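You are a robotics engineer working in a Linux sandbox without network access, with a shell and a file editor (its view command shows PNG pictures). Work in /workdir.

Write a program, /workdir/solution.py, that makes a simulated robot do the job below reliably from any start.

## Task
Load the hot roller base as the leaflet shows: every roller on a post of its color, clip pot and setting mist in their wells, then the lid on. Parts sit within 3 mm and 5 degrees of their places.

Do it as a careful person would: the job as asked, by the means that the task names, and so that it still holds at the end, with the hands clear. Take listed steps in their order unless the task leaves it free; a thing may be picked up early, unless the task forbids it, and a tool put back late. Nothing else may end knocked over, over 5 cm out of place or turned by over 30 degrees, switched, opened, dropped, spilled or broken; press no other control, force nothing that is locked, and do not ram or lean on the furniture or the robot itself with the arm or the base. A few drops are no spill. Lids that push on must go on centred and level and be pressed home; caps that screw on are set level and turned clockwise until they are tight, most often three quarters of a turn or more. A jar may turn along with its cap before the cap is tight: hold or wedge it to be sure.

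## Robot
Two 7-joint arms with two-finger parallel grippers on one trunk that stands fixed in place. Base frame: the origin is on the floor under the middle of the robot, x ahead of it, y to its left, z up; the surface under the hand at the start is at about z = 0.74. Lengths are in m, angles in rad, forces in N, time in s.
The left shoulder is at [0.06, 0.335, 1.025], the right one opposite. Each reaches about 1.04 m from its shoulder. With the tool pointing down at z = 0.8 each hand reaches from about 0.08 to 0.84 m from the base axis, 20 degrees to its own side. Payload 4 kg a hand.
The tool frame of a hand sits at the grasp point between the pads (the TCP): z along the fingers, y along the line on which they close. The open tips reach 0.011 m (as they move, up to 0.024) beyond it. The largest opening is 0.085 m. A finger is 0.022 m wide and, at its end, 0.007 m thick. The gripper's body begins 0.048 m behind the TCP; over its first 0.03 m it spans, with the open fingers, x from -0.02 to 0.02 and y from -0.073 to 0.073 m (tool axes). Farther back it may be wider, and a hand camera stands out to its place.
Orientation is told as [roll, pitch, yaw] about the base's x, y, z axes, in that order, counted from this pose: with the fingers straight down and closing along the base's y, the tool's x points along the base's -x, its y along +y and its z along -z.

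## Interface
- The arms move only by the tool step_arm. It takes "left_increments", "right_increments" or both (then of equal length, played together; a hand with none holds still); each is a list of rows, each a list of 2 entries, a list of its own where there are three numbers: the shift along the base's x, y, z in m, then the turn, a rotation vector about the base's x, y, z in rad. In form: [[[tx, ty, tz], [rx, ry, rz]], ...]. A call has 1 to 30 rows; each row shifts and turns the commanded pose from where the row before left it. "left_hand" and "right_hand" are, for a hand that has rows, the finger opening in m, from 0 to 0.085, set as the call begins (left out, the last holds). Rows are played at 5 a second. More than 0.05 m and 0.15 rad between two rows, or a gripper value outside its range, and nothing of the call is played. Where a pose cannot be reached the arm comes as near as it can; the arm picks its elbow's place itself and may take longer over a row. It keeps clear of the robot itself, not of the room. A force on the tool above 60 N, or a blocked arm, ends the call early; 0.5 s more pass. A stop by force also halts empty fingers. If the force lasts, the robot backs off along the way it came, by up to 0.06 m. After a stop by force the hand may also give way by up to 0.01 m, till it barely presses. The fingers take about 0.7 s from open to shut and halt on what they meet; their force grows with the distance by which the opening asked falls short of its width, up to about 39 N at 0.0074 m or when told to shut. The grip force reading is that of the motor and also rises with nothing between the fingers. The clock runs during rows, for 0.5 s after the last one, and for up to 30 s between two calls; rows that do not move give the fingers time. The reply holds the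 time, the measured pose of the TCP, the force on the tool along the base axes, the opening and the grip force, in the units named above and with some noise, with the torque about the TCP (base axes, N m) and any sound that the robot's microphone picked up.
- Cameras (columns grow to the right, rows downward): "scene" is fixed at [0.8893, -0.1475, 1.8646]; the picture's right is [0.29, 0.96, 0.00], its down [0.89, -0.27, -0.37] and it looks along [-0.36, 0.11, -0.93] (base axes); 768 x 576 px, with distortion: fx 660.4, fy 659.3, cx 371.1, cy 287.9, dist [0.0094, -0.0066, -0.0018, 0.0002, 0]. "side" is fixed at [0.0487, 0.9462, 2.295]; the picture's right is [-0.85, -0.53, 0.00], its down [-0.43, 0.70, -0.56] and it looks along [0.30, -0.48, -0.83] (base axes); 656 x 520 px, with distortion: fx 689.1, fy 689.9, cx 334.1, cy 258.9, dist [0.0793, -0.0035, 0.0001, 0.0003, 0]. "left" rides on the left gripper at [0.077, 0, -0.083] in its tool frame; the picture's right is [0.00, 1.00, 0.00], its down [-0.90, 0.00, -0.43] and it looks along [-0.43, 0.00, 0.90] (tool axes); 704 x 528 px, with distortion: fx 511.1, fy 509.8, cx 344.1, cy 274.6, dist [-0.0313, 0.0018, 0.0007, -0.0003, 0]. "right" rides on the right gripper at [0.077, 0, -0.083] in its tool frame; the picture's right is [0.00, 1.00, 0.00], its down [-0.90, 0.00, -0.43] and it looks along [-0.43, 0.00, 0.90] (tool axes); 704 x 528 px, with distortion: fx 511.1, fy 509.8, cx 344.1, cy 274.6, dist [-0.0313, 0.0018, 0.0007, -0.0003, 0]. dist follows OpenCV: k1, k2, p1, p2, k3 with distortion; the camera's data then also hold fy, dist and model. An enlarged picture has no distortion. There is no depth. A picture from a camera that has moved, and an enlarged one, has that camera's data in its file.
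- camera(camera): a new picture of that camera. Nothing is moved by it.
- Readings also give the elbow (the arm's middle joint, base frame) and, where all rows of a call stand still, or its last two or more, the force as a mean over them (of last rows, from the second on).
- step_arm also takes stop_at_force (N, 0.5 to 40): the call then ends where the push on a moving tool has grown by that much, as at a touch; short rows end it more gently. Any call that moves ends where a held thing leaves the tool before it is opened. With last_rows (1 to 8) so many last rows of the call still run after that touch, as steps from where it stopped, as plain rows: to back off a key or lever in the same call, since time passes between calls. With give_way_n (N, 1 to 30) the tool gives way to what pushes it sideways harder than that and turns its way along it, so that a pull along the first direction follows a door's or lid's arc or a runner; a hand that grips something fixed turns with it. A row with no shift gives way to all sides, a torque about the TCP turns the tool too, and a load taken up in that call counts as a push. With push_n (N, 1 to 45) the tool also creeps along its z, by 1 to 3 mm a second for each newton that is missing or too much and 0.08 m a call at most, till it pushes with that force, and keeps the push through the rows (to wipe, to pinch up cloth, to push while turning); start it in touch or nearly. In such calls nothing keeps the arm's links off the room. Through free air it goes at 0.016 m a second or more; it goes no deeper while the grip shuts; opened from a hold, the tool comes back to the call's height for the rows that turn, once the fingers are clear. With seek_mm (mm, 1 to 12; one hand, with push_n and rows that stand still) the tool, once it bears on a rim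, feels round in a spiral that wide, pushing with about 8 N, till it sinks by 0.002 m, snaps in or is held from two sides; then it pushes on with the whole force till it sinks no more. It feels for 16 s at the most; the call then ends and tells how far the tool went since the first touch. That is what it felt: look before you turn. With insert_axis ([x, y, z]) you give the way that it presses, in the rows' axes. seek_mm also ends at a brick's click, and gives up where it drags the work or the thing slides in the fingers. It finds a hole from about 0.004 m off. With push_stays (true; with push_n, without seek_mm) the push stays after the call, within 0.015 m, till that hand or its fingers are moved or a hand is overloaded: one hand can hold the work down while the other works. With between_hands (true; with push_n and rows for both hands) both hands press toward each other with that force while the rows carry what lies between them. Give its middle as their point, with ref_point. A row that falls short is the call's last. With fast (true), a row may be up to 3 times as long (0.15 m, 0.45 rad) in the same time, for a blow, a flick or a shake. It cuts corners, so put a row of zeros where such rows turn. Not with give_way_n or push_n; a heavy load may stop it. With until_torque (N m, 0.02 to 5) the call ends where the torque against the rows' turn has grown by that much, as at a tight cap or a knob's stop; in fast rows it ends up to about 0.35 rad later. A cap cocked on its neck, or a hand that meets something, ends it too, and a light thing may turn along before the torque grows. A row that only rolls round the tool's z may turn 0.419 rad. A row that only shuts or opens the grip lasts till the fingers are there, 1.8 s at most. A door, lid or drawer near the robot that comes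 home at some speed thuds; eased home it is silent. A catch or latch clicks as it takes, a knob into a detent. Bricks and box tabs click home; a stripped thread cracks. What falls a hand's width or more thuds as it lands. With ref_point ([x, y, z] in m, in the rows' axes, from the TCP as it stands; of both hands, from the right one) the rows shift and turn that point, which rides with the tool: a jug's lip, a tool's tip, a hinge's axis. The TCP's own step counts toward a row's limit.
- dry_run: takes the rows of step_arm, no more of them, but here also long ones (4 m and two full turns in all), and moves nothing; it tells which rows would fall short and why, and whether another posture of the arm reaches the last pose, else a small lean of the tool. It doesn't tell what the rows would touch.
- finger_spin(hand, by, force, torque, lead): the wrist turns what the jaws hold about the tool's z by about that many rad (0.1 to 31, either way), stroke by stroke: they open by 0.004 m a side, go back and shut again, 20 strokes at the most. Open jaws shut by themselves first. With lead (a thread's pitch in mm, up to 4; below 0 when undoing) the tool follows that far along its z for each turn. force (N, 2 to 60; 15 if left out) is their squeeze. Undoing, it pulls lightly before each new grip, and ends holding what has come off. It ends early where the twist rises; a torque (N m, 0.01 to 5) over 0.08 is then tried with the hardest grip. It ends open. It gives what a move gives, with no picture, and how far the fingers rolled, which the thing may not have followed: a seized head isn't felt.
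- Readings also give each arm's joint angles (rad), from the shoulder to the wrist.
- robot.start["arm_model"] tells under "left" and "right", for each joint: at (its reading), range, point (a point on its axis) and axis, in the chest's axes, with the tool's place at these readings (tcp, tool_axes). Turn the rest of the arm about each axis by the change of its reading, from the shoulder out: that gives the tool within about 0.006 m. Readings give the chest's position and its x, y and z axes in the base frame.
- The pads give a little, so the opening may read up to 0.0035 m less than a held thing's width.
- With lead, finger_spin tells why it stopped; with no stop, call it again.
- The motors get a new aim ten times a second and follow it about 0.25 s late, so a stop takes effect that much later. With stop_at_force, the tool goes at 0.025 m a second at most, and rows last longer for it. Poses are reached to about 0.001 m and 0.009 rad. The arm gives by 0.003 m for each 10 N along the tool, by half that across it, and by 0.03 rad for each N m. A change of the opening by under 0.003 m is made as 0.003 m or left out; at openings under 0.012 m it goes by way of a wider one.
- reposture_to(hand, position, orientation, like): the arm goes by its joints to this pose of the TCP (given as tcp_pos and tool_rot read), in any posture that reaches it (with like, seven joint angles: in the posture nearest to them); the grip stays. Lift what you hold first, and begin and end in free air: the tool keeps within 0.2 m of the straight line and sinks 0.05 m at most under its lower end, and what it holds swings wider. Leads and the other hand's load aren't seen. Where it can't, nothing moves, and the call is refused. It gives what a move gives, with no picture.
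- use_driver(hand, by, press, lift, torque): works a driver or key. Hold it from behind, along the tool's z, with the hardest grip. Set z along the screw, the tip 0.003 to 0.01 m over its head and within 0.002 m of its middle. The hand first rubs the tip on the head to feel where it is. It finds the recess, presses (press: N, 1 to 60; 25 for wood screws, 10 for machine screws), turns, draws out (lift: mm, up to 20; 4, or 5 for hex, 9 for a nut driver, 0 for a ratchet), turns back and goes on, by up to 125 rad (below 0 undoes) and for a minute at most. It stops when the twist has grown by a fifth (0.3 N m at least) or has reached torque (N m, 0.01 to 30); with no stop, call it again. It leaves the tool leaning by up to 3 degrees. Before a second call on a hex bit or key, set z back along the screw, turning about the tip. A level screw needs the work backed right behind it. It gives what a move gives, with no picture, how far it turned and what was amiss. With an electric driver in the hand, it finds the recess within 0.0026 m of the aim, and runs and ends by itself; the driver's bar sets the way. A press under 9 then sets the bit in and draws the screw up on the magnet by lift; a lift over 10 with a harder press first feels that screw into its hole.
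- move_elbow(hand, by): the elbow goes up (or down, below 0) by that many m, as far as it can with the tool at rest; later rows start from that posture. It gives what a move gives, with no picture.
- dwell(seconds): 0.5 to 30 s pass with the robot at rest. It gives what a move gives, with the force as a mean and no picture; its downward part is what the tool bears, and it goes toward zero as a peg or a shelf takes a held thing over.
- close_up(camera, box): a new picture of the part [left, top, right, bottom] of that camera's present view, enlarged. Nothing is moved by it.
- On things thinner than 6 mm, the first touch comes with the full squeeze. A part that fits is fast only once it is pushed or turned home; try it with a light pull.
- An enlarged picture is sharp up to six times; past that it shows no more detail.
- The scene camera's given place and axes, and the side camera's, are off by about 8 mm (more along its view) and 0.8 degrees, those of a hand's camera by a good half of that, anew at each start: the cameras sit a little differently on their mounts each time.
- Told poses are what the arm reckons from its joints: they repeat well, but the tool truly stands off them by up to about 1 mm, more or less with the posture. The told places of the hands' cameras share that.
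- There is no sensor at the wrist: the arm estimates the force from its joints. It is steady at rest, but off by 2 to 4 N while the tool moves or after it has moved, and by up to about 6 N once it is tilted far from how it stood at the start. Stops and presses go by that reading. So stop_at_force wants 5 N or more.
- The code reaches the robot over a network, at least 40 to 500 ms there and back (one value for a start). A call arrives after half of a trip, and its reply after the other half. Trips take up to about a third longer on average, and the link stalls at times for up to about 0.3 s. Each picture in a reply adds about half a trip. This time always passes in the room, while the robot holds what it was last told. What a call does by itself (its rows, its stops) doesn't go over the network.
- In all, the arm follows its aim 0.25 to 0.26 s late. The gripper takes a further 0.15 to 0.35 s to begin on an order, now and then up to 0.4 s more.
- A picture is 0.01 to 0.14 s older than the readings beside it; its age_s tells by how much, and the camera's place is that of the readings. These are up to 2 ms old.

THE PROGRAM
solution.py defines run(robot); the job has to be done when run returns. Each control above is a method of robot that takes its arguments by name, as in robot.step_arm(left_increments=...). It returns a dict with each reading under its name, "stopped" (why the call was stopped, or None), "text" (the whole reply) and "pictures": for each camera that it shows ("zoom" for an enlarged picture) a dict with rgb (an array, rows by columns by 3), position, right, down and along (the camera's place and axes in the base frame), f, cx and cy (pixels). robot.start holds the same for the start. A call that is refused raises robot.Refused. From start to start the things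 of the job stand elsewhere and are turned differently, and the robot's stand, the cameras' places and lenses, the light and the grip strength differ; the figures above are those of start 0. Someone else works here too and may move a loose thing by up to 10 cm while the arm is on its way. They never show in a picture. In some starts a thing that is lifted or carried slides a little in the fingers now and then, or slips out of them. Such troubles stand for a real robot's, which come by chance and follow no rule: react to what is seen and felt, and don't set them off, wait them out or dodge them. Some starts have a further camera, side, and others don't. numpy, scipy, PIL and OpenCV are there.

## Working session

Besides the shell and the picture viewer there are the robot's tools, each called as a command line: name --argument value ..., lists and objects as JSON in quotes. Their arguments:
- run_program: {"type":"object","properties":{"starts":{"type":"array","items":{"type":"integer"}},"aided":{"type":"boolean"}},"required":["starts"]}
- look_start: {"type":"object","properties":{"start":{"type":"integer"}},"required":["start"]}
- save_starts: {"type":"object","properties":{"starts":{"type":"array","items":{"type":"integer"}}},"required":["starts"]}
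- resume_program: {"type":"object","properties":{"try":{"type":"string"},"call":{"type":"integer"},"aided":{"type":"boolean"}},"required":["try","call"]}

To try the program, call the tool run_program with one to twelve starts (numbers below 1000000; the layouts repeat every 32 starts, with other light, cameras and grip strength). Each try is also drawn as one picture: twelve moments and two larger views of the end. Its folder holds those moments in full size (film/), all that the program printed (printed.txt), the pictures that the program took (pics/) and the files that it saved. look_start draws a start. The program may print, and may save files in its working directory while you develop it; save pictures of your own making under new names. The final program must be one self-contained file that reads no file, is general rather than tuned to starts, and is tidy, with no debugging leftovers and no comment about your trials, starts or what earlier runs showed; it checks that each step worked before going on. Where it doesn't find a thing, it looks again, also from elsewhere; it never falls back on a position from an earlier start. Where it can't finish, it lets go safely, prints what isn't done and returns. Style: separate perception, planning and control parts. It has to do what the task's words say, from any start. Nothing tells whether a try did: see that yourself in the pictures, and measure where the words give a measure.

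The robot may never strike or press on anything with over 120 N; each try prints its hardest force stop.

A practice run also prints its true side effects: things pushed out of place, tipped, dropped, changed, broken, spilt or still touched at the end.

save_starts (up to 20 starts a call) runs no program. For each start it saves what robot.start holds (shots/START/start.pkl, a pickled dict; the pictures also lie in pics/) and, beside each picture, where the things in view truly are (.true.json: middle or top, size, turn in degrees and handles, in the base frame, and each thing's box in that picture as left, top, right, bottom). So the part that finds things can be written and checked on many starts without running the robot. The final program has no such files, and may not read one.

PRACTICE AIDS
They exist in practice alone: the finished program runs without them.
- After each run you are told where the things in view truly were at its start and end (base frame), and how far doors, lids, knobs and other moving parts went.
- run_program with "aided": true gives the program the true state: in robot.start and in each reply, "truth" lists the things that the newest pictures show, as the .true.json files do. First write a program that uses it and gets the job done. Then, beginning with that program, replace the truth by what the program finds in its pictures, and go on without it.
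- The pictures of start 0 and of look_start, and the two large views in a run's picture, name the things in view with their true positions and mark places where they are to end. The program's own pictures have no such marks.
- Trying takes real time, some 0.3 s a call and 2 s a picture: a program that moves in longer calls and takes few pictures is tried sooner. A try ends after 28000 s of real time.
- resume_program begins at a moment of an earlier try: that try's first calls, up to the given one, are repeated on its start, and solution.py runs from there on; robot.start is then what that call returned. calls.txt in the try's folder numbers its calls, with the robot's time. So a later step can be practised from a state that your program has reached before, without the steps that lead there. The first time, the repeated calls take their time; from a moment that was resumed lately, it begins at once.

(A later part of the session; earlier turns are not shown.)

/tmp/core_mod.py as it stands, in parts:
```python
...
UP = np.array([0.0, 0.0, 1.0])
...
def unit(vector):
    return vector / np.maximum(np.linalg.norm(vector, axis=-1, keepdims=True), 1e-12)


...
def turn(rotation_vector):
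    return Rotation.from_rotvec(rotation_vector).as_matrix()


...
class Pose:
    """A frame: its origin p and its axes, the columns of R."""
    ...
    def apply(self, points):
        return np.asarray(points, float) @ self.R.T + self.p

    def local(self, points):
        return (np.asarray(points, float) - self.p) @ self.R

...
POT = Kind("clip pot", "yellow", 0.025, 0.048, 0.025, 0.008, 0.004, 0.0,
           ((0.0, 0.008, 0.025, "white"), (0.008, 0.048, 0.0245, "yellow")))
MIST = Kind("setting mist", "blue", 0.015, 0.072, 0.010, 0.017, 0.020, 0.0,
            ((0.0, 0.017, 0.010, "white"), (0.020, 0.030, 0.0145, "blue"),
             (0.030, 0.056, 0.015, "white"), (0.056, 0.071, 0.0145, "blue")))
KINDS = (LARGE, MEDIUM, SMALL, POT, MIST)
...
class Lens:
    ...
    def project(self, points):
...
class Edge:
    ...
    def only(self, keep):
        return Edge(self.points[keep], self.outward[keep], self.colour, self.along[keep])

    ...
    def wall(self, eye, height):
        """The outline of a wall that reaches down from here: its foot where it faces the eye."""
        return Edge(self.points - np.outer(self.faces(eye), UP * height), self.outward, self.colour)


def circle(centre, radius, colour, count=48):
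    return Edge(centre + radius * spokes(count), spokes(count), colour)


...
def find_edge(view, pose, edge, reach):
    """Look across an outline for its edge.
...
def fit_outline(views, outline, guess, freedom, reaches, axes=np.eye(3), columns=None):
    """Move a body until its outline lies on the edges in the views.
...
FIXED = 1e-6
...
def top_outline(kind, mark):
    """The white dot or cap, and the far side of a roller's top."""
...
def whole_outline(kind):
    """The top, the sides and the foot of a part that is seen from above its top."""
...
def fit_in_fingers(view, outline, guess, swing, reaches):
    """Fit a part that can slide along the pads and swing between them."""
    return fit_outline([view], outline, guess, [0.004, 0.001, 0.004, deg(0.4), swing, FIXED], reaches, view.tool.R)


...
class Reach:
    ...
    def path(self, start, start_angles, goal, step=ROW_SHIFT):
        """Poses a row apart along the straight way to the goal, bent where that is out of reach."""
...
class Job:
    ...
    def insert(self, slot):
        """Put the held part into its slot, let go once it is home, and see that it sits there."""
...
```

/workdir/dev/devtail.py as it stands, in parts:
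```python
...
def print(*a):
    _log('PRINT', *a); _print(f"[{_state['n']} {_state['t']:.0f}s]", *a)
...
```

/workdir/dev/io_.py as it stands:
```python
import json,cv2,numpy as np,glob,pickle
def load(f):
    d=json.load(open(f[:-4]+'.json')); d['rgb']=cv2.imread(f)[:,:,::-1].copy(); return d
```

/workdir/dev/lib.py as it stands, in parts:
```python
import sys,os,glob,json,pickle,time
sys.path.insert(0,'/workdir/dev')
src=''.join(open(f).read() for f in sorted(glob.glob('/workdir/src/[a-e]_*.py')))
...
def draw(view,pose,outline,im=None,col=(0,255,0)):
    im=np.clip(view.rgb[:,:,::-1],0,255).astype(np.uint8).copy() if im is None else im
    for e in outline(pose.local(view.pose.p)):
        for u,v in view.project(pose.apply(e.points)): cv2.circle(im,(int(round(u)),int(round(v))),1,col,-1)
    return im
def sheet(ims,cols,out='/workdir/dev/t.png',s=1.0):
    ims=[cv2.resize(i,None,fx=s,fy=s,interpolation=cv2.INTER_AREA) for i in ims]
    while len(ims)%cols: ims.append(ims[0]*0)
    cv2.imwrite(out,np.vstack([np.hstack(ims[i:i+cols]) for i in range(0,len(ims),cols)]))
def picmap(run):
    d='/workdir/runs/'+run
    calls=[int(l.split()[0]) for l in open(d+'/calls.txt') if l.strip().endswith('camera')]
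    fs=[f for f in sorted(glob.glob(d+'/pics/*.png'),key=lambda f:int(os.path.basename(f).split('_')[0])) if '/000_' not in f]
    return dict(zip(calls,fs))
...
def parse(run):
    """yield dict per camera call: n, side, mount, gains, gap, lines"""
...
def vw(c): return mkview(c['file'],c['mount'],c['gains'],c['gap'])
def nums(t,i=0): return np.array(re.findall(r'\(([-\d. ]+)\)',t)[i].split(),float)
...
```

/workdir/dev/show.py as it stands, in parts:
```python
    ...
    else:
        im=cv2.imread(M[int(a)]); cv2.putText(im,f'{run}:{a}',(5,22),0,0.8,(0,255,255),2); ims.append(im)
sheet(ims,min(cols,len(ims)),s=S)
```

```bash
cd /workdir && cat > dev/lg.sh <<'EOF'
#!/bin/bash
# lg.sh run from to [width]
awk -v a=$2 -v b=$3 '{n=substr($0,2,index($0,"]")-2); split(n,x," "); if (x[1]+0>=a && x[1]+0<=b) print}' /workdir/runs/$1/log.txt | sed -E 's/ e \([^)]*\)//; s/ j \([^)]*\)//; s/ +/ /g; s/stopped in row ([0-9]+) \((left|right) hand\): the force.*/STOP\1/' | cut -c1-${4:-150}
EOF
chmod +x dev/lg.sh; dev/lg.sh 011_start1 60 76; echo ...; dev/lg.sh 011_start1 335 372
```

```text
[ 60 127.1] l 4 (637.7 -39.9 910.3) f (0.4 -0.4 -1.7) gap 0.0452 
[ 61 127.1] camera left
[ 61 127.1] slot_is_filled 0 True
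[ 61 127.1] choose slot 1 left large roller (617.1 327.1 804.0) angles (-31 25 0) clear 8.0
[ 62 131.1] l 11 (618.6 326.9 899.8) f (1.0 -0.2 -1.2) gap 0.0504 
[ 63 132.6] l 3 (618.4 326.9 863.7) f (0.1 0.5 -0.6) gap 0.0504 
[ 64 132.6] camera left
[ 64 132.6] note_things shown 2 known 34401
[ 65 135.1] l 3 (618.5 327.4 835.5) f (0.1 -2.1 0.4) gap 0.0504 
[ 66 135.1] camera left
[ 67 138.4] l 9 F (619.2 327.9 795.1) f (-0.1 -1.3 -0.6) gap 0.0504 
[ 68 138.4] camera left
[ 68 138.4] track_held_top large roller (617.6 327.8 804.7) yaw -0.08 ax (0.1 0.2) hits 75/75 first 48/48 d (0.4 -0.1 -0.6)
[ 69 141.7] l 5 (619.2 327.9 795.2) f (-0.1 -1.3 -0.3) gap 0.0368 
[ 70 144.1] l 7 (618.5 327.8 922.3) f (0.5 -0.8 -0.6) gap 0.03 stopped in row 7 (left hand): the held thing left the tool; the commanded pose is now t
[ 70 144.1] PRINT the large roller: it slipped out of the fingers; trying again
[ 71 146.2] l 4 (618.5 327.8 922.2) f (0.6 -0.7 -0.5) gap 0.0452 
[ 71 146.2] choose slot 1 left large roller (524.7 444.5 804.0) angles (-22 25 0) clear 7.6
[ 72 148.2] l 5 (525.9 444.1 899.3) f (0.4 -0.8 -1.5) gap 0.05 
[ 73 149.7] l 3 (525.7 445.4 864.6) f (-0.2 0.8 -0.9) gap 0.05 
[ 74 149.7] camera left
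[ 74 149.7] TRUTH large hot roller [0.614, 0.319, 0.775] yaw -167.0 tilt 0
[ 74 149.7] note_things shown 5 known 24401
[ 75 152.6] l 3 (527.1 443.5 835.2) f (-0.3 0.6 0.8) gap 0.05 
[ 76 152.6] camera left
...
[335 577.7] l 5 (436.0 60.4 841.0) f (0.7 -1.4 -0.7) gap 0.05 
[336 579.0] l 2 (436.2 59.9 840.9) f (0.7 -1.3 -1.3) gap 0.05 
[337 581.1] l 5 F (435.9 59.7 817.8) f (0.3 -1.6 1.6) gap 0.05 
[338 581.1] camera left
[338 581.1] TRUTH clip pot [0.435, 0.061, 0.798] yaw 122.0 tilt 0
[338 581.1] track_held_top clip pot (433.3 60.9 819.6) yaw -45.12 ax (0.2 0.1) hits 18/30 first 18/30 d (-0.1 -0.1 -1.5)
[339 581.1] camera left
[339 581.1] base_has_moved False (551.1 52.2 786.0) yaw 159.67 ax (0.0 -0.0) hits 13/21 first 13/13
[340 583.9] l 2 (436.1 60.3 818.3) f (0.1 -1.3 -0.5) gap 0.05 
[341 586.3] l 4 (436.3 60.2 818.6) f (0.4 -1.1 0.3) gap 0.0588 
[342 588.3] l 5 (436.3 59.2 909.6) f (1.1 -0.3 -0.2) gap 0.0588 
[343 588.3] camera left
[343 588.3] slot_is_filled 12 True
[343 588.3] choose slot 13 left setting mist (602.9 260.5 814.0) angles (-8 25 0) clear 10.5
[344 591.6] l 8 (604.7 260.3 899.8) f (-0.7 -0.7 -1.5) gap 0.0428 
[345 593.1] l 3 (604.2 261.5 873.8) f (-0.6 -0.7 -0.6) gap 0.0428 
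[346 593.1] camera left
[346 593.1] note_things shown 1 known 00001
[347 595.3] l 3 (605.2 258.6 845.7) f (0.9 -0.3 0.7) gap 0.0428 
[348 595.3] camera left
[349 599.2] l 11 F (605.6 258.4 793.9) f (2.2 -1.2 -0.6) gap 0.0428 
[350 599.2] camera left
[350 599.2] track_held_top setting mist (604.5 258.5 810.8) yaw -0.03 ax (4.3 -0.4) hits 58/64 first 58/64 d (-0.9 -0.0 3.1)
[351 602.2] l 5 (605.5 258.6 794.2) f (2.0 -1.3 -0.5) gap 0.03 
[352 604.5] l 7 (605.6 258.9 925.9) f (0.2 -0.4 -0.5) gap 0.03 
[353 604.5] camera left
[353 604.5] TRUTH setting mist [0.604, 0.259, 0.907] yaw -115.0 tilt 0
[353 604.5] track_held_top setting mist (604.4 258.5 941.6) yaw -0.03 ax (4.2 -0.6) hits 55/64 first 55/64 d (-0.6 -0.2 0.4)
[353 604.5] track_held setting mist (604.4 258.5 941.6) yaw -0.03 ax (4.2 -0.6) hits 55/64 first 55/64 d (-0.6 -0.2 0.4)
[354 607.6] l 7 (415.3 148.3 926.8) f (-0.7 0.2 -1.7) gap 0.03 
[355 607.6] camera left
[355 607.6] TRUTH setting mist [0.416, 0.148, 0.908] yaw -136.0 tilt 4
[355 607.6] follow_base True (551.9 53.3 786.0) 159.44
[355 607.6] track_held_top setting mist (413.8 148.8 942.5) yaw -20.66 ax (0.4 0.2) hits 55/64 first 55/64 d (0.1 0.0 -0.1)
[355 607.6] has_slid False
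[356 609.8] l 3 (461.2 126.1 925.9) f (0.8 -1.4 -1.4) gap 0.03 
[357 611.9] l 5 (460.6 125.8 849.8) f (1.0 -0.5 -0.7) gap 0.03 
[358 613.6] l 5 F (460.3 125.3 839.1) f (1.9 -1.6 -1.9) gap 0.0296 STOP4
[359 613.6] camera left
[359 613.6] TRUTH setting mist [0.46, 0.125, 0.821] yaw -135.0 tilt 9
[359 613.6] track_held_top setting mist (451.7 128.4 849.4) yaw -20.39 ax (-11.5 6.9) hits 50/64 first 50/64 d (-8.7 0.3 1.9)
[360 616.7] l 3 F (462.5 125.4 837.6) f (0.0 -1.7 -1.0) gap 0.0296 STOP3
[361 616.7] camera left
[361 616.7] TRUTH setting mist [0.458, 0.128, 0.819] yaw -134.0 tilt 15
[361 616.7] track_held_top setting mist (454.4 128.4 846.9) yaw -20.23 ax (7.0 -3.5) hits 31/55 first 31/55 d (-1.9 0.1 0.8)
[362 616.7] camera left
[362 616.7] base_has_moved False (547.5 53.7 786.0) yaw 159.37 ax (0.0 -0.0) hits 30/39 first 20/21
[363 619.5] l 2 (461.6 125.7 838.0) f (-0.1 -1.5 -1.2) gap 0.0296 
[364 621.8] l 4 (461.6 125.7 837.9) f (0.1 -0.9 -0.9) gap 0.0384 
[365 623.5] l 4 (462.0 126.1 910.2) f (-0.4 -1.0 -1.3) gap 0.0384 
[366 623.5] camera left
[366 623.5] TRUTH setting mist [0.434, 0.131, 0.801] yaw -109.0 tilt 90
[366 623.5] slot_is_filled 13 None
[367 626.4] l 6 (526.0 68.9 1069.6) f (-0.7 -1.0 -0.4) gap 0.0384 
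[368 626.4] camera left
[368 626.4] follow_base True (551.0 52.4 786.0) 159.51
[368 626.4] slot_is_filled 12 None
[368 626.4] slot_is_filled 0 True
[368 626.4] slot_is_filled 3 None
[368 626.4] slot_is_filled 2 True
[368 626.4] slot_is_filled 9 True
[368 626.4] slot_is_filled 13 None
[368 626.4] slot_is_filled 1 True
[368 626.4] slot_is_filled 5 True
[368 626.4] slot_is_filled 4 True
[368 626.4] slot_is_filled 6 True
[368 626.4] slot_is_filled 7 True
[368 626.4] slot_is_filled 8 True
[368 626.4] slot_is_filled 11 None
[368 626.4] slot_is_filled 10 True
[369 630.0] l 10 (525.0 36.7 1070.0) f (0.1 -1.4 -0.7) gap 0.0388 
[370 630.0] camera left
[370 630.0] follow_base True (550.6 52.1 786.0) 159.53
[370 630.0] slot_is_filled 12 None
[370 630.0] slot_is_filled 3 True
[370 630.0] slot_is_filled 13 None
[370 630.0] slot_is_filled 11 True
[371 635.2] l 18 (552.3 84.3 1070.1) f (1.3 -3.5 0.1) gap 0.0384 
[372 635.2] camera left
[372 635.2] follow_base True (550.7 52.3 786.0) 159.54
[372 635.2] slot_is_filled 12 True
[372 635.2] slot_is_filled 13 None
[372 635.2] PRINT not seen in place: ['setting mist']
```

```bash
cd /workdir && cat > dev/h2.py <<'EOF'
import sys; sys.path.insert(0,'/workdir/dev')
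from lib import *
ims=[]
for a in sys.argv[1:]:
    if '_' in a: P=parse(a); run=a; continue
    c=P[int(a)]; v=vw(c); L=[l for l in c['lines'] if l.startswith('track_held')]
    im=np.clip(v.rgb[:,:,::-1],0,255).astype(np.uint8).copy()
    if L:
        kind=[k for k in KINDS if k.name in L[-1]][0]; p=nums(L[-1])/1000; ax=nums(L[-1],1)/57.3
        im=draw(v,Pose(p,turn([-ax[1],ax[0],0])),whole_outline(kind),im)
    cv2.putText(im,f'{run}:{a}',(5,22),0,0.8,(0,255,255),2); ims.append(im)
sheet(ims,3,s=0.9)
EOF
python3 dev/h2.py 011_start1 350 353 359 338 368 011_start5 $(grep -m1 "track_held setting" runs/011_start5/log.txt | tr -d '[' | awk '{print $1}'); grep -h -E "track_held (setting|clip)" runs/011_start*/log.txt | cut -c1-140 | head -30
```

```text
[331  569.4]    track_held clip pot (706.3 433.7 915.8) yaw -0.03 ax (0.1 0.0) hits 32/34 first 32/34 d (-0.4 0.6 0.6)
[353  604.5]    track_held setting mist (604.4 258.5 941.6) yaw -0.03 ax (4.2 -0.6) hits 55/64 first 55/64 d (-0.6 -0.2 0.4)
[310  427.7]    track_held clip pot (811.6 365.0 916.5) yaw -0.08 ax (-0.4 0.2) hits 46/58 first 30/34 d (-0.2 -0.3 0.1)
[314  434.3]    track_held clip pot (582.0 -24.4 917.0) yaw -22.66 ax (-0.3 -0.1) hits 40/59 first 23/35 d (-0.2 -0.1 0.3)
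[318  438.9]    track_held clip pot (581.2 -23.9 917.9) yaw -22.72 ax (-6.4 2.6) hits 26/37 first 26/37 d (-0.6 -0.0 -0.9)
[342  466.9]    track_held setting mist (762.7 161.7 941.0) yaw 0.08 ax (-0.0 -0.2) hits 38/64 first 38/64 d (-0.5 -1.3 0.5)
[328  457.9]    track_held clip pot (711.8 362.9 917.8) yaw 0.03 ax (-0.0 -0.1) hits 29/30 first 29/30 d (-0.1 0.9 0.2)
[351  488.6]    track_held setting mist (543.8 165.3 942.0) yaw -0.27 ax (0.2 0.5) hits 53/64 first 53/64 d (-0.3 -0.2 0.3)
[313  443.6]    track_held clip pot (763.1 415.6 917.7) yaw 0.06 ax (4.3 -1.1) hits 27/28 first 27/28 d (0.1 -0.4 0.4)
[326  460.6]    track_held clip pot (493.3 114.7 919.1) yaw -10.13 ax (0.2 -0.0) hits 28/28 first 28/28 d (0.0 0.1 0.1)
[339  475.6]    track_held clip pot (613.3 128.2 915.5) yaw -9.81 ax (-0.3 -0.2) hits 28/28 first 28/28 d (-1.0 0.0 1.9)
[352  490.9]    track_held clip pot (493.8 116.4 918.1) yaw -9.80 ax (0.2 0.2) hits 28/28 first 28/28 d (0.0 0.1 0.1)
[375  519.9]    track_held setting mist (773.4 341.1 940.8) yaw 0.01 ax (4.8 0.1) hits 47/54 first 47/54 d (-0.9 -0.6 0.1)
[388  535.7]    track_held setting mist (492.5 115.9 941.6) yaw -38.53 ax (-0.5 0.1) hits 46/53 first 46/53 d (-0.1 0.0 0.1)
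[400  549.0]    track_held setting mist (611.7 129.3 941.4) yaw -38.69 ax (-0.8 0.3) hits 45/53 first 45/53 d (-0.2 0.1 0.3)
[413  563.4]    track_held setting mist (492.5 115.8 942.4) yaw -38.27 ax (-0.5 -0.4) hits 44/54 first 44/54 d (-0.1 0.0 0.2)
[426  577.7]    track_held setting mist (611.1 130.1 942.1) yaw -38.64 ax (-0.7 0.3) hits 44/54 first 44/54 d (-0.1 0.0 0.1)
[439  592.3]    track_held setting mist (492.5 116.0 942.4) yaw -38.63 ax (-0.3 0.1) hits 44/53 first 44/53 d (-0.0 0.0 0.0)
[452  606.6]    track_held setting mist (612.3 129.5 942.1) yaw -38.76 ax (0.0 0.1) hits 44/54 first 44/54 d (-0.2 0.0 0.2)
[472  637.8]    track_held setting mist (774.8 341.5 941.7) yaw -0.01 ax (4.8 0.1) hits 46/53 first 46/53 d (-0.4 -1.0 0.1)
[485  653.5]    track_held setting mist (493.1 116.4 942.5) yaw -39.24 ax (-0.2 0.2) hits 49/52 first 49/52 d (-0.0 0.0 0.0)
[498  667.8]    track_held setting mist (612.0 129.4 942.1) yaw -39.60 ax (-0.3 0.7) hits 45/53 first 45/53 d (-0.2 0.0 0.2)
[511  682.1]    track_held setting mist (491.9 115.8 941.9) yaw -39.40 ax (0.2 -0.2) hits 47/52 first 47/52 d (-0.1 0.0 0.2)
[524  696.6]    track_held setting mist (611.8 128.7 941.8) yaw -39.44 ax (0.1 0.0) hits 45/52 first 45/52 d (-0.2 0.0 0.3)
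[537  711.3]    track_held setting mist (492.0 115.2 941.7) yaw -39.50 ax (-0.0 -0.2) hits 49/53 first 49/53 d (-0.2 0.0 0.3)
[550  725.4]    track_held setting mist (612.0 130.2 941.6) yaw -39.51 ax (0.1 0.1) hits 45/52 first 45/52 d (-0.2 0.0 0.2)
[570  756.4]    track_held setting mist (775.4 341.6 941.4) yaw -0.04 ax (4.7 -0.0) hits 49/54 first 49/54 d (-0.4 0.7 0.3)
[581  769.8]    track_held setting mist (492.0 116.2 941.8) yaw -38.87 ax (-0.5 0.1) hits 48/53 first 48/53 d (-0.1 0.0 0.1)
[594  784.0]    track_held setting mist (612.7 129.2 941.7) yaw -38.68 ax (0.2 0.3) hits 47/54 first 47/54 d (-0.2 0.0 0.2)
[605  796.2]    track_held setting mist (493.1 116.1 942.1) yaw -39.05 ax (-0.1 0.5) hits 49/54 first 49/54 d (-0.2 0.0 0.2)
```

View /workdir/dev/t.png

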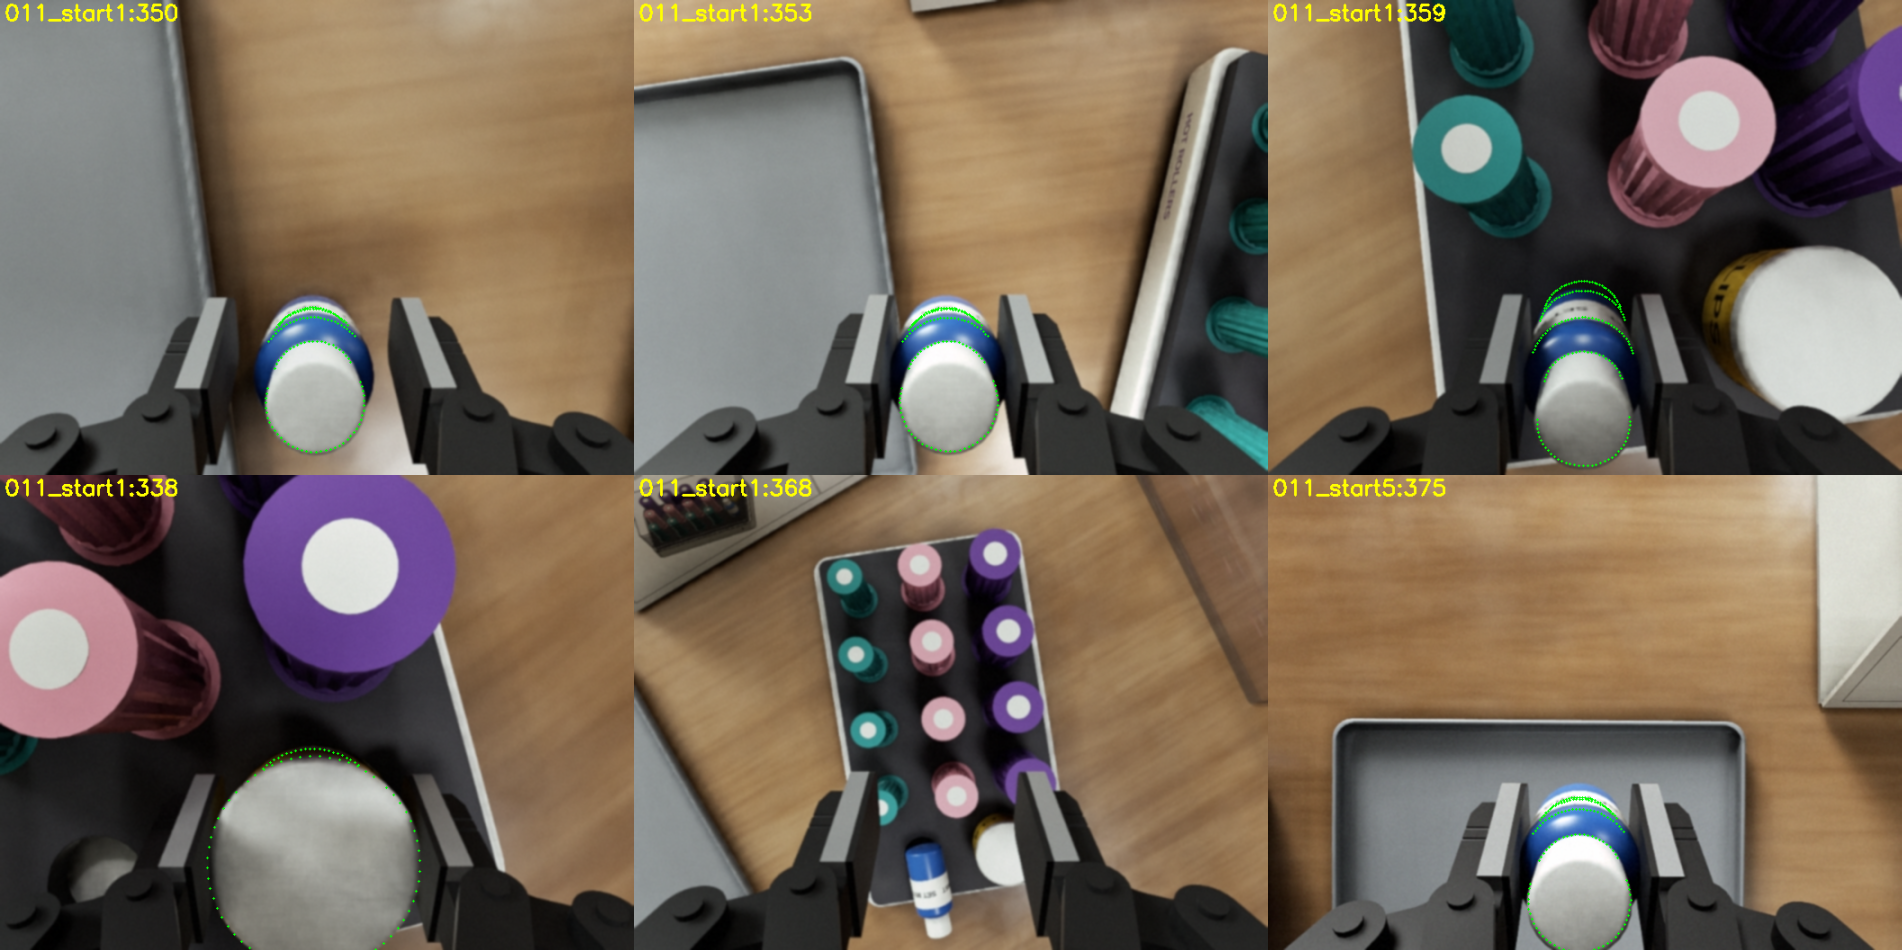

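```bash
cd /workdir && cat > dev/z.py <<'EOF'
import sys; sys.path.insert(0,'/workdir/dev')
from lib import *
def crop(run,n,box,S):
    im=cv2.imread(picmap(run)[n]); x,y,w,h=box
    return cv2.resize(im[y:y+h,x:x+w],(S,S),interpolation=cv2.INTER_CUBIC)
def first(run,pat): 
    return [n for n,c in parse(run).items() if any(l.startswith(pat) for l in c['lines'])][0]
ims=[crop('011_start1',368,(260,390,130,130),480),crop('011_start1',366,(250,330,198,198),480),crop('011_start1',353,(250,310,210,210),480),crop('011_start1',355,(250,310,210,210),480),
 crop('011_start13',342,(250,310,210,210),480),crop('011_start4',351,(250,310,210,210),480),crop('011_start13',310,(210,250,278,278),480),crop('011_start5',313,(210,250,278,278),480)]
sheet(ims,4)
EOF
python3 dev/z.py
```

```text
(no output)
```

View /workdir/dev/t.png

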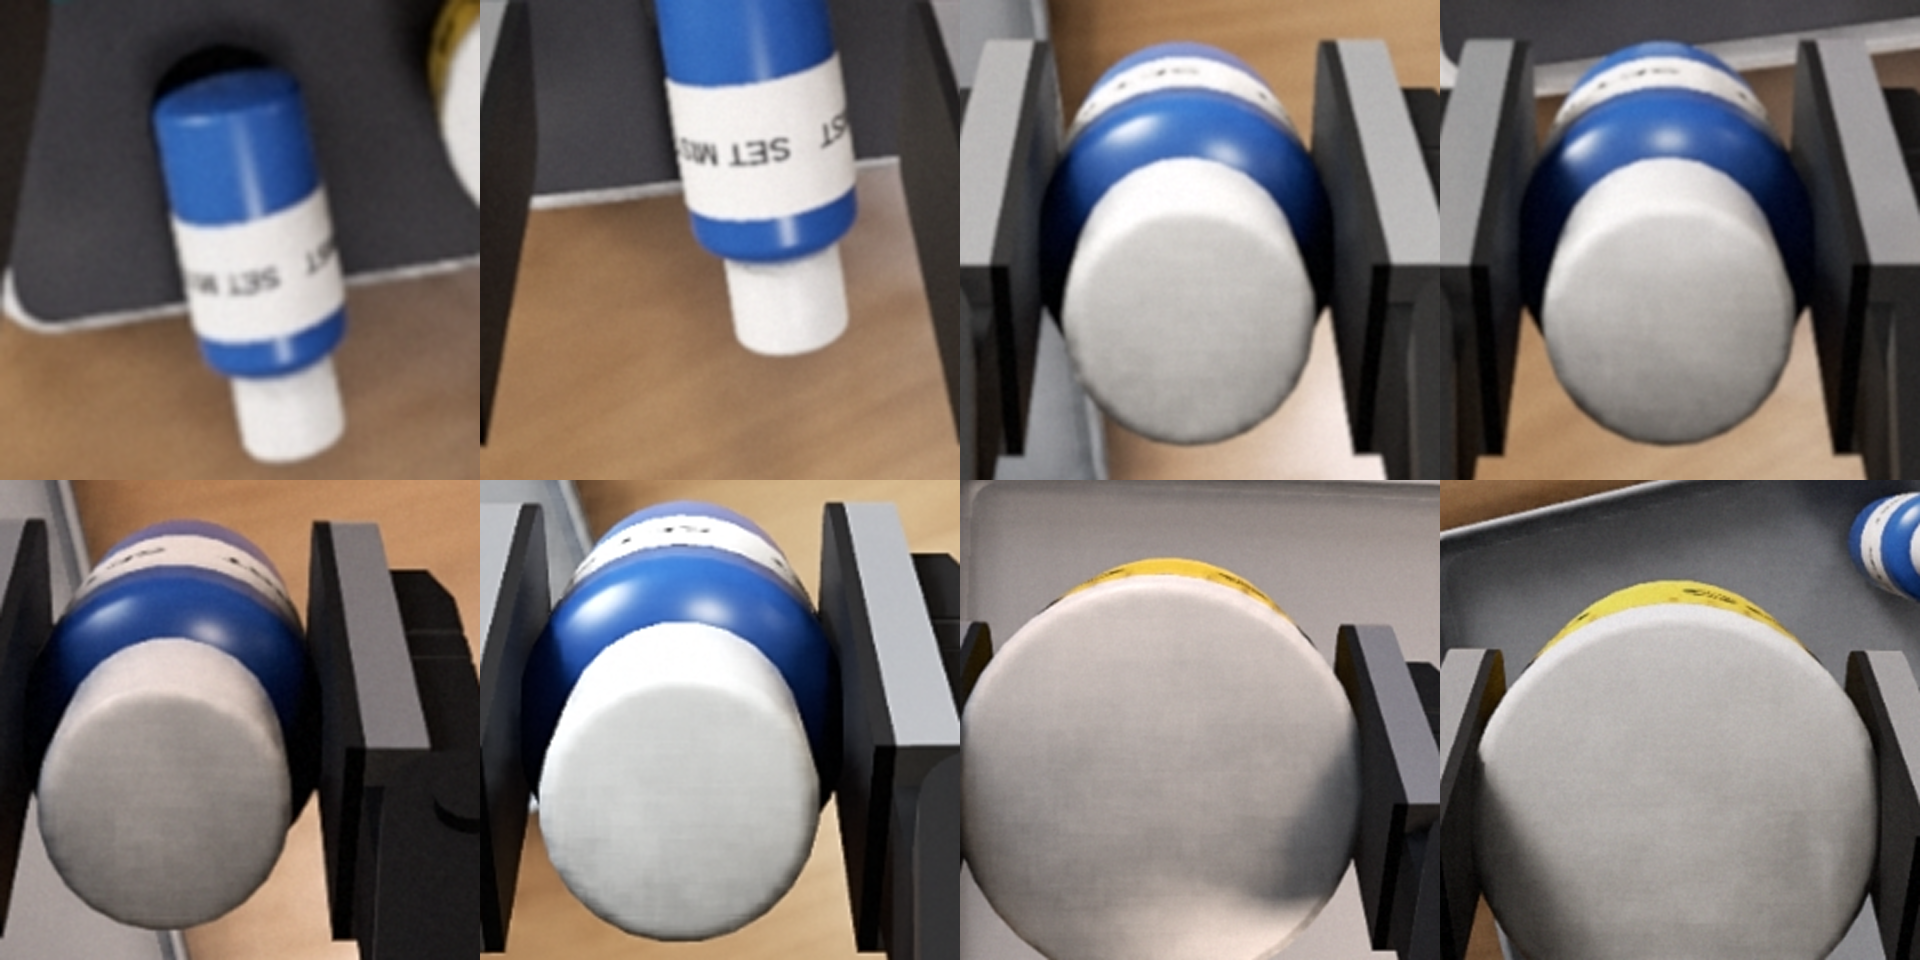

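```bash
cd /workdir && cat > dev/h3.py <<'EOF'
import sys; sys.path.insert(0,'/workdir/dev')
from lib import *
cases={MIST:[('011_start1',353),('011_start13',342),('011_start4',351),('011_start5',375),('011_start5',472)],POT:[('011_start1',331),('011_start13',310),('011_start4',328),('011_start5',313)]}
P={r:parse(r) for r in ['011_start1','011_start13','011_start4','011_start5']}
for kind,cs in cases.items():
  for run,n in cs:
    c=P[run][n]; v=vw(c); tr=[l for l in c['lines'] if 'TRUTH' in l]
    f=fit_in_fingers(v,top_outline(kind,kind.mark),Pose(v.tool.p+UP*kind.grip),FIXED,[0.004,0.002,0.001,0.0006])
    print(kind.name,run,n,np.round(f.pose.p-UP*kind.height/2,4),tr[0][18:45] if tr else '',f.hits,f.seen)
    tests=[('blue',0.0145,(0.018,0.034)),('white',0.015,(0.040,0.058)),('blue',0.0145,(0.060,0.078))] if kind is MIST else [('yellow',0.0245,(0.03,0.06))]
    for col,r,(a,b) in tests:
        res=[]
        for d in np.arange(a,b,0.0005):
            e=circle(-UP*d,r,col,96); eye=f.pose.local(v.pose.p); e=e.only(np.sum(unit((eye-e.points)*[1,1,0])*e.outward,1)>0.6)
            pts,nr,px,good=find_edge(v,f.pose,e,0.001)
            err=np.sum((v.project(f.pose.apply(pts))-px)*nr,1)[good]
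            res.append((np.sum(np.exp(-err**2)),d,len(pts)))
        print('    ',col,['%.4f'%max(res)[1],'%.1f'%max(res)[0],max(res)[2]])
EOF
python3 dev/h3.py
```

```text
setting mist 011_start1 353 [0.6028 0.2588 0.9027]  [0.604, 0.259, 0.907] yaw  [47] [64.]
     blue ['0.0315', '15.7', 18]
     white ['0.0545', '17.0', 18]
     blue ['0.0765', '0.9', 18]
setting mist 011_start13 342 [0.7627 0.1617 0.9051]  [0.764, 0.162, 0.91] yaw 1 [45] [64.]
     blue ['0.0320', '13.6', 18]
     white ['0.0550', '15.7', 17]
     blue ['0.0775', '0.0', 18]
setting mist 011_start4 351 [0.5438 0.1653 0.9061]  [0.545, 0.165, 0.909] yaw  [53] [64.]
     blue ['0.0340', '10.6', 16]
     white ['0.0560', '14.8', 16]
     blue ['0.0775', '0.3', 16]
setting mist 011_start5 375 [0.7715 0.3411 0.9022]  [0.772, 0.34, 0.906] yaw 9 [41] [53.]
     blue ['0.0325', '15.1', 18]
     white ['0.0545', '17.0', 18]
     blue ['0.0760', '17.1', 18]
setting mist 011_start5 472 [0.7729 0.3415 0.9031]  [40] [52.]
     blue ['0.0330', '15.8', 18]
     white ['0.0550', '16.9', 18]
     blue ['0.0770', '17.2', 18]
clip pot 011_start1 331 [0.7063 0.4337 0.8918] 708, 0.434, 0.897] yaw 171. [32] [34.]
     yellow ['0.0595', '0.0', 9]
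clip pot 011_start13 310 [0.8117 0.3649 0.8923] 813, 0.365, 0.898] yaw -90. [31] [34.]
     yellow ['0.0530', '8.9', 9]
clip pot 011_start4 328 [0.7119 0.3629 0.8939] 713, 0.364, 0.897] yaw -90. [28] [30.]
     yellow ['0.0595', '0.0', 7]
clip pot 011_start5 313 [0.7626 0.4157 0.8943] 763, 0.415, 0.898] yaw -90. [26] [28.]
     yellow ['0.0345', '0.0', 11]
```

```bash
cd /workdir && cat > dev/h4.py <<'EOF'
import sys; sys.path.insert(0,'/workdir/dev')
from lib import *
cases={MIST:[('011_start1',353,.907),('011_start13',342,.910),('011_start4',351,.909),('011_start5',375,.906)],POT:[('011_start1',331,.897),('011_start13',310,.898),('011_start4',328,.897),('011_start5',313,.898)]}
P={r:parse(r) for r in ['011_start1','011_start13','011_start4','011_start5']}
def fitall(kind,vs,r,z0,cap):
    out=[]
    for v,z in vs:
        ol=lambda eye:[circle(-UP*z0,r,'white',64).wall(eye,cap-z0)]
        f=fit_outline([v],ol,Pose([*v.tool.p[:2],z+kind.height/2]),[0.004,0.004,0.004,FIXED,FIXED,FIXED],[0.004,0.002,0.001,0.0006])
        e=ol(f.pose.local(v.pose.p))[0]; pts,nr,px,good=find_edge(v,f.pose,e,0.0006)
        err=np.sum((v.project(f.pose.apply(pts))-px)*nr,1)[good]
        out.append((np.sum(np.exp(-(err/0.7)**2)),(f.pose.p[2]-z-kind.height/2)*1000,f))
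    return out
for kind,cs in cases.items():
    vs=[(vw(P[r][n]),z) for r,n,z in cs]
    for r in ([0.0094,0.0096,0.0098] if kind is MIST else [0.0235,0.024,0.0245]):
        for cap in ([0.015,0.016,0.017,0.018,0.019,0.020] if kind is MIST else [0.004,0.006,0.008,0.010]):
            o=fitall(kind,vs,r,0.0008,cap); print(kind.name,r,cap,'score %.1f'%sum(x[0] for x in o),'dz',np.round([x[1] for x in o],1))
for r,n,z in cases[POT]:
    v=vw(P[r][n]); hsv=cv2.cvtColor(np.float32(v.rgb),cv2.COLOR_RGB2HSV)[285:330,310:380].reshape(-1,3); m=hsv[:,1]>0.55
    print(r,m.sum(),np.percentile(hsv[m],[10,50,90],axis=0).round(2).tolist() if m.any() else '')
EOF
python3 dev/h4.py
```

```text
setting mist 0.0094 0.015 score 119.2 dz [2.8 1.7 3.  2.9]
setting mist 0.0094 0.016 score 117.1 dz [2.  1.2 2.5 2.2]
setting mist 0.0094 0.017 score 115.1 dz [1.2 0.1 2.  1.4]
setting mist 0.0094 0.018 score 117.3 dz [ 0.4 -0.4  1.6  0.7]
setting mist 0.0094 0.019 score 119.6 dz [-0.4 -1.   1.1  0.1]
setting mist 0.0094 0.02 score 117.7 dz [-1.2 -1.7  0.5 -0.6]
setting mist 0.0096 0.015 score 119.9 dz [ 1.1 -0.1  1.6  1.3]
setting mist 0.0096 0.016 score 114.5 dz [ 0.3 -0.6  1.   0.6]
setting mist 0.0096 0.017 score 117.1 dz [-0.5 -1.3  0.5 -0.1]
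setting mist 0.0096 0.018 score 116.5 dz [-1.3 -2.   0.1 -0.9]
setting mist 0.0096 0.019 score 119.2 dz [-2.1 -2.6 -0.4 -1.6]
setting mist 0.0096 0.02 score 117.5 dz [-2.9 -3.4 -1.  -2.2]
setting mist 0.0098 0.015 score 122.9 dz [-0.6 -1.4  0.1 -0.3]
setting mist 0.0098 0.016 score 119.3 dz [-1.3 -2.1 -0.6 -1. ]
setting mist 0.0098 0.017 score 116.3 dz [-2.1 -2.9 -1.1 -1.7]
setting mist 0.0098 0.018 score 116.0 dz [-2.9 -3.7 -1.5 -2.5]
setting mist 0.0098 0.019 score 118.4 dz [-3.7 -4.3 -1.9 -3.2]
setting mist 0.0098 0.02 score 118.1 dz [-4.5 -5.  -2.5 -3.8]
clip pot 0.0235 0.004 score 96.4 dz [1.9 1.4 3.1 3.4]
clip pot 0.0235 0.006 score 91.8 dz [1.8 1.3 3.1 3.2]
clip pot 0.0235 0.008 score 81.3 dz [1.6 1.  3.  3. ]
clip pot 0.0235 0.01 score 70.0 dz [1.4 0.9 2.9 2.7]
clip pot 0.024 0.004 score 96.4 dz [-0.2 -0.7  1.2  1.3]
clip pot 0.024 0.006 score 92.4 dz [-0.4 -0.9  1.1  1.1]
clip pot 0.024 0.008 score 81.5 dz [-0.5 -1.   1.1  0.9]
clip pot 0.024 0.01 score 71.2 dz [-0.8 -1.2  1.   0.6]
clip pot 0.0245 0.004 score 96.4 dz [-2.4 -2.8 -0.8 -0.8]
clip pot 0.0245 0.006 score 93.1 dz [-2.5 -3.  -0.8 -1. ]
clip pot 0.0245 0.008 score 82.8 dz [-2.7 -3.2 -0.9 -1.2]
clip pot 0.0245 0.01 score 71.0 dz [-2.9 -3.3 -0.9 -1.5]
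011_start1 5 [[53.52, 0.55, 200.56], [53.83, 0.55, 201.09], [54.34, 0.56, 202.98]]
011_start13 362 [[49.29, 0.57, 185.31], [52.54, 0.64, 226.67], [53.17, 0.67, 229.15]]
011_start4 0 
011_start5 472 [[51.87, 0.56, 181.97], [55.9, 0.59, 222.81], [57.91, 0.65, 225.78]]
```

```bash
cd /workdir && dev/lg.sh 011_start1 373 402 190; echo; dev/lg.sh 011_start13 362 390 190
```

```text
[373 641.5] reposture_to left (399.9 549.7 1040.0) 
[374 643.9] r 7 (509.0 -358.0 1099.1) f (-0.2 0.1 0.7) gap 0.0852 
[375 643.9] camera right
[375 643.9] track_lid (556.5 -314.1 849.1) yaw 177.55 ax (0.0 0.0) hits 389/436 first 65/112
[375 643.9] find_lid (556.5 -314.1 849.1) yaw 177.55 ax (0.0 0.0) hits 389/436 first 65/112
[375 643.9] track_lid (553.1 -316.2 881.3) yaw 177.38 ax (0.0 -0.0) hits 111/426 first 13/112
[375 643.9] find_lid None
[376 647.0] r 6 (551.3 -312.2 924.8) f (-0.8 -0.8 1.9) gap 0.0336 
[377 647.0] camera right
[377 647.0] track_lid (557.5 -314.7 849.0) yaw 177.55 ax (0.0 0.0) hits 280/280 first 112/112
[378 649.4] r 4 (551.8 -313.0 884.5) f (0.9 0.5 1.6) gap 0.0336 
[379 651.5] r 6 F (552.6 -313.8 854.2) f (0.8 0.0 2.8) gap 0.0336 
[380 653.8] r 5 (552.7 -314.1 854.6) f (1.0 0.2 2.7) gap 0.014 
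[381 656.3] r 8 (552.8 -313.9 983.7) f (-0.2 -0.9 -0.4) gap 0.014 
[382 660.2] r 11 (546.3 53.8 982.7) f (0.2 0.3 -0.7) gap 0.014 
[383 660.2] camera right
[383 660.2] TRUTH roller set lid [0.551, 0.053, 0.916] yaw -20.0 tilt 0
[383 660.2] follow_base True (553.0 49.4 786.0) 159.66
[384 660.2] camera right
[384 660.2] track_held_lid (550.6 50.7 972.5) yaw 160.54 ax (-0.3 -0.2) hits 168/181 first 45/51 [45 52 71] [51. 54. 76.] d (-0.6 1.6 -4.7) sp (0.06 0.04 0.05 0.56 0.97 0.57)
[384 660.2] follow_base True (553.0 49.4 786.0) 159.66
[385 664.1] r 4 (548.2 53.4 938.4) f (2.5 -1.6 -0.3) gap 0.014 
[386 665.4] r 2 (549.4 52.5 937.5) f (1.4 0.3 -0.2) gap 0.014 
[387 666.7] r 2 (547.9 52.4 936.7) f (1.5 1.4 -0.2) gap 0.014 
[388 666.7] camera right
[388 666.7] TRUTH roller set lid [0.553, 0.052, 0.87] yaw -21.0 tilt 0
[388 666.7] track_held_lid (552.4 49.0 926.6) yaw 159.43 ax (-0.1 -0.2) hits 167/181 first 46/51 [46 53 68] [51. 54. 76.] d (-0.1 0.0 0.0) sp (0.07 0.04 0.05 0.54 0.94 0.55)
[388 666.7] follow_base True (553.0 49.4 786.0) 159.75
[389 669.0] r 3 (548.4 54.5 920.1) f (-1.2 1.3 14.1) gap 0.014 
[390 670.3] r 2 (548.1 54.5 919.8) f (-3.8 1.3 23.7) gap 0.014 
[391 671.7] r 2 (548.6 54.8 919.8) f (-6.3 0.7 32.0) gap 0.014 
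[392 673.5] r 7 F (550.5 54.8 911.3) f (0.9 -0.1 -0.1) gap 0.014 STOP5
[393 675.0] r 3 (550.3 55.1 989.0) f (1.3 1.8 -0.9) gap 0.014 
[394 676.3] r 2 (548.9 52.5 988.3) f (1.3 1.5 -1.6) gap 0.014 
[395 676.3] camera right
[395 676.3] TRUTH setting mist [0.431, 0.133, 0.801] yaw -109.0 tilt 90
[395 676.3] TRUTH roller set lid [0.548, 0.053, 0.931] yaw -21.0 tilt 6
[395 676.3] follow_base True (553.0 49.5 786.0) 159.69
[396 676.3] camera right
[396 676.3] track_held_lid (552.5 49.5 987.2) yaw 159.75 ax (5.6 -1.6) hits 120/161 first 25/34 [25 45 50] [34. 56. 71.] d (0.8 -0.1 9.3) sp (0.06 0.04 0.06 0.59 0.98 0.63)
[396 676.3] follow_base True (553.0 49.5 786.0) 159.70
[397 679.6] r 5 (549.3 52.9 927.1) f (1.1 0.7 0.6) gap 0.014 
[398 681.0] r 2 (549.0 52.1 928.0) f (1.4 1.2 0.0) gap 0.014 
[399 682.3] r 2 (549.4 52.0 927.4) f (-0.5 1.6 0.3) gap 0.014 
[400 682.3] camera right
[400 682.3] track_held_lid (553.4 48.9 927.5) yaw 159.56 ax (-0.1 -0.2) hits 125/161 first 28/34 [28 44 53] [34. 56. 71.] d (-0.1 0.0 -0.0) sp (0.06 0.04 0.06 0.61 0.96 0.60)
[400 682.3] follow_base True (553.0 49.4 786.0) 159.80
[401 684.5] r 3 (548.9 55.9 910.9) f (0.2 1.1 13.4) gap 0.014 
[402 685.8] r 2 (548.3 55.4 910.9) f (-0.6 3.1 24.7) gap 0.014 

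[362 496.4] r 7 (509.0 -357.8 1100.1) f (-0.1 -1.7 -1.8) gap 0.0851 
[363 496.4] camera right
[363 496.4] track_lid (708.7 -422.6 847.5) yaw 170.47 ax (0.0 -0.0) hits 288/288 first 105/105
[363 496.4] find_lid (708.7 -422.6 847.5) yaw 170.47 ax (0.0 -0.0) hits 288/288 first 105/105
[363 496.4] track_lid (684.7 -415.2 881.1) yaw 166.61 ax (0.0 0.0) hits 78/300 first 44/112
[363 496.4] find_lid None
[364 499.0] r 8 (703.5 -421.2 922.3) f (1.6 -0.9 -1.3) gap 0.0333 
[365 499.0] camera right
[365 499.0] track_lid (708.5 -420.3 847.5) yaw 170.49 ax (-0.0 0.0) hits 270/274 first 112/112
[366 500.3] r 3 (702.3 -418.9 883.7) f (0.3 -2.9 0.9) gap 0.0333 
[367 501.2] r 2 (703.1 -419.6 882.6) f (3.0 -1.2 -1.1) gap 0.0333 
[368 502.2] r 2 (703.1 -419.6 882.9) f (3.0 -1.2 -1.1) gap 0.0333 
[369 503.9] r 6 F (702.8 -417.8 852.8) f (0.7 -0.6 0.4) gap 0.0333 
[370 506.1] r 5 (703.2 -418.7 852.6) f (1.8 0.1 1.6) gap 0.0141 
[371 508.2] r 8 (702.9 -417.5 983.2) f (1.4 -2.4 -3.9) gap 0.0141 
[372 510.6] r 9 (593.2 -143.4 982.4) f (0.4 -2.9 -3.1) gap 0.0141 
[373 510.6] camera right
[373 510.6] TRUTH roller set lid [0.598, -0.142, 0.924] yaw 8.0 tilt 0
[373 510.6] follow_base True (599.5 -143.7 785.4) -172.40
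[374 510.6] camera right
[374 510.6] track_held_lid (599.2 -142.6 978.4) yaw -172.40 ax (0.4 0.1) hits 155/165 first 34/43 [34 52 69] [43. 52. 70.] d (-0.4 -1.1 1.4) sp (0.06 0.04 0.05 0.47 1.07 0.60)
[374 510.6] follow_base True (599.4 -143.8 785.4) -172.43
[375 512.3] r 4 (593.7 -145.0 929.7) f (0.3 -1.9 -4.3) gap 0.0141 
[376 513.2] r 2 (593.1 -144.8 930.3) f (0.9 -2.5 -3.7) gap 0.0141 
[377 514.2] r 2 (593.2 -144.7 930.5) f (0.9 -2.5 -3.7) gap 0.0141 
[378 514.2] camera right
[378 514.2] TRUTH roller set lid [0.599, -0.144, 0.872] yaw 8.0 tilt 0
[378 514.2] track_held_lid (599.3 -144.0 926.9) yaw -172.49 ax (-0.1 -0.1) hits 153/165 first 35/43 [35 52 66] [43. 52. 70.] d (-0.0 0.1 0.0) sp (0.06 0.04 0.05 0.44 1.05 0.58)
[378 514.2] follow_base True (599.4 -143.7 785.4) -172.44
[379 515.5] r 3 (593.7 -144.1 905.2) f (2.4 -1.7 -3.7) gap 0.0141 
[380 516.5] r 2 (593.3 -145.1 906.1) f (1.1 -1.9 -2.7) gap 0.0141 
[381 517.4] r 2 (593.7 -144.8 903.9) f (3.4 -1.5 -3.7) gap 0.0141 
[382 519.0] r 5 F (593.3 -143.3 886.6) f (-1.1 -2.3 3.8) gap 0.0141 
[383 519.9] r 2 (593.4 -143.4 886.5) f (0.3 -1.1 2.2) gap 0.0141 
[384 522.1] r 4 (593.2 -143.8 886.6) f (1.1 -0.8 -1.6) gap 0.0263 
[385 523.5] r 4 (593.1 -144.0 943.3) f (1.8 -1.6 -1.0) gap 0.0263 
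[386 525.0] r 5 (566.2 -147.6 1073.5) f (1.3 -0.8 -1.3) gap 0.0263 
[387 525.0] camera right
[387 525.0] TRUTH roller set lid [0.599, -0.143, 0.828] yaw 8.0 tilt 0
[387 525.0] track_lid (599.0 -143.1 881.2) yaw -172.64 ax (0.0 0.0) hits 237/354 first 112/112
[387 525.0] lid_offset (0.7 -0.3 3.5)
[388 528.0] reposture_to right (399.8 -550.0 1039.3) 
[388 528.0] PRINT The base is loaded and the lid is on.
```

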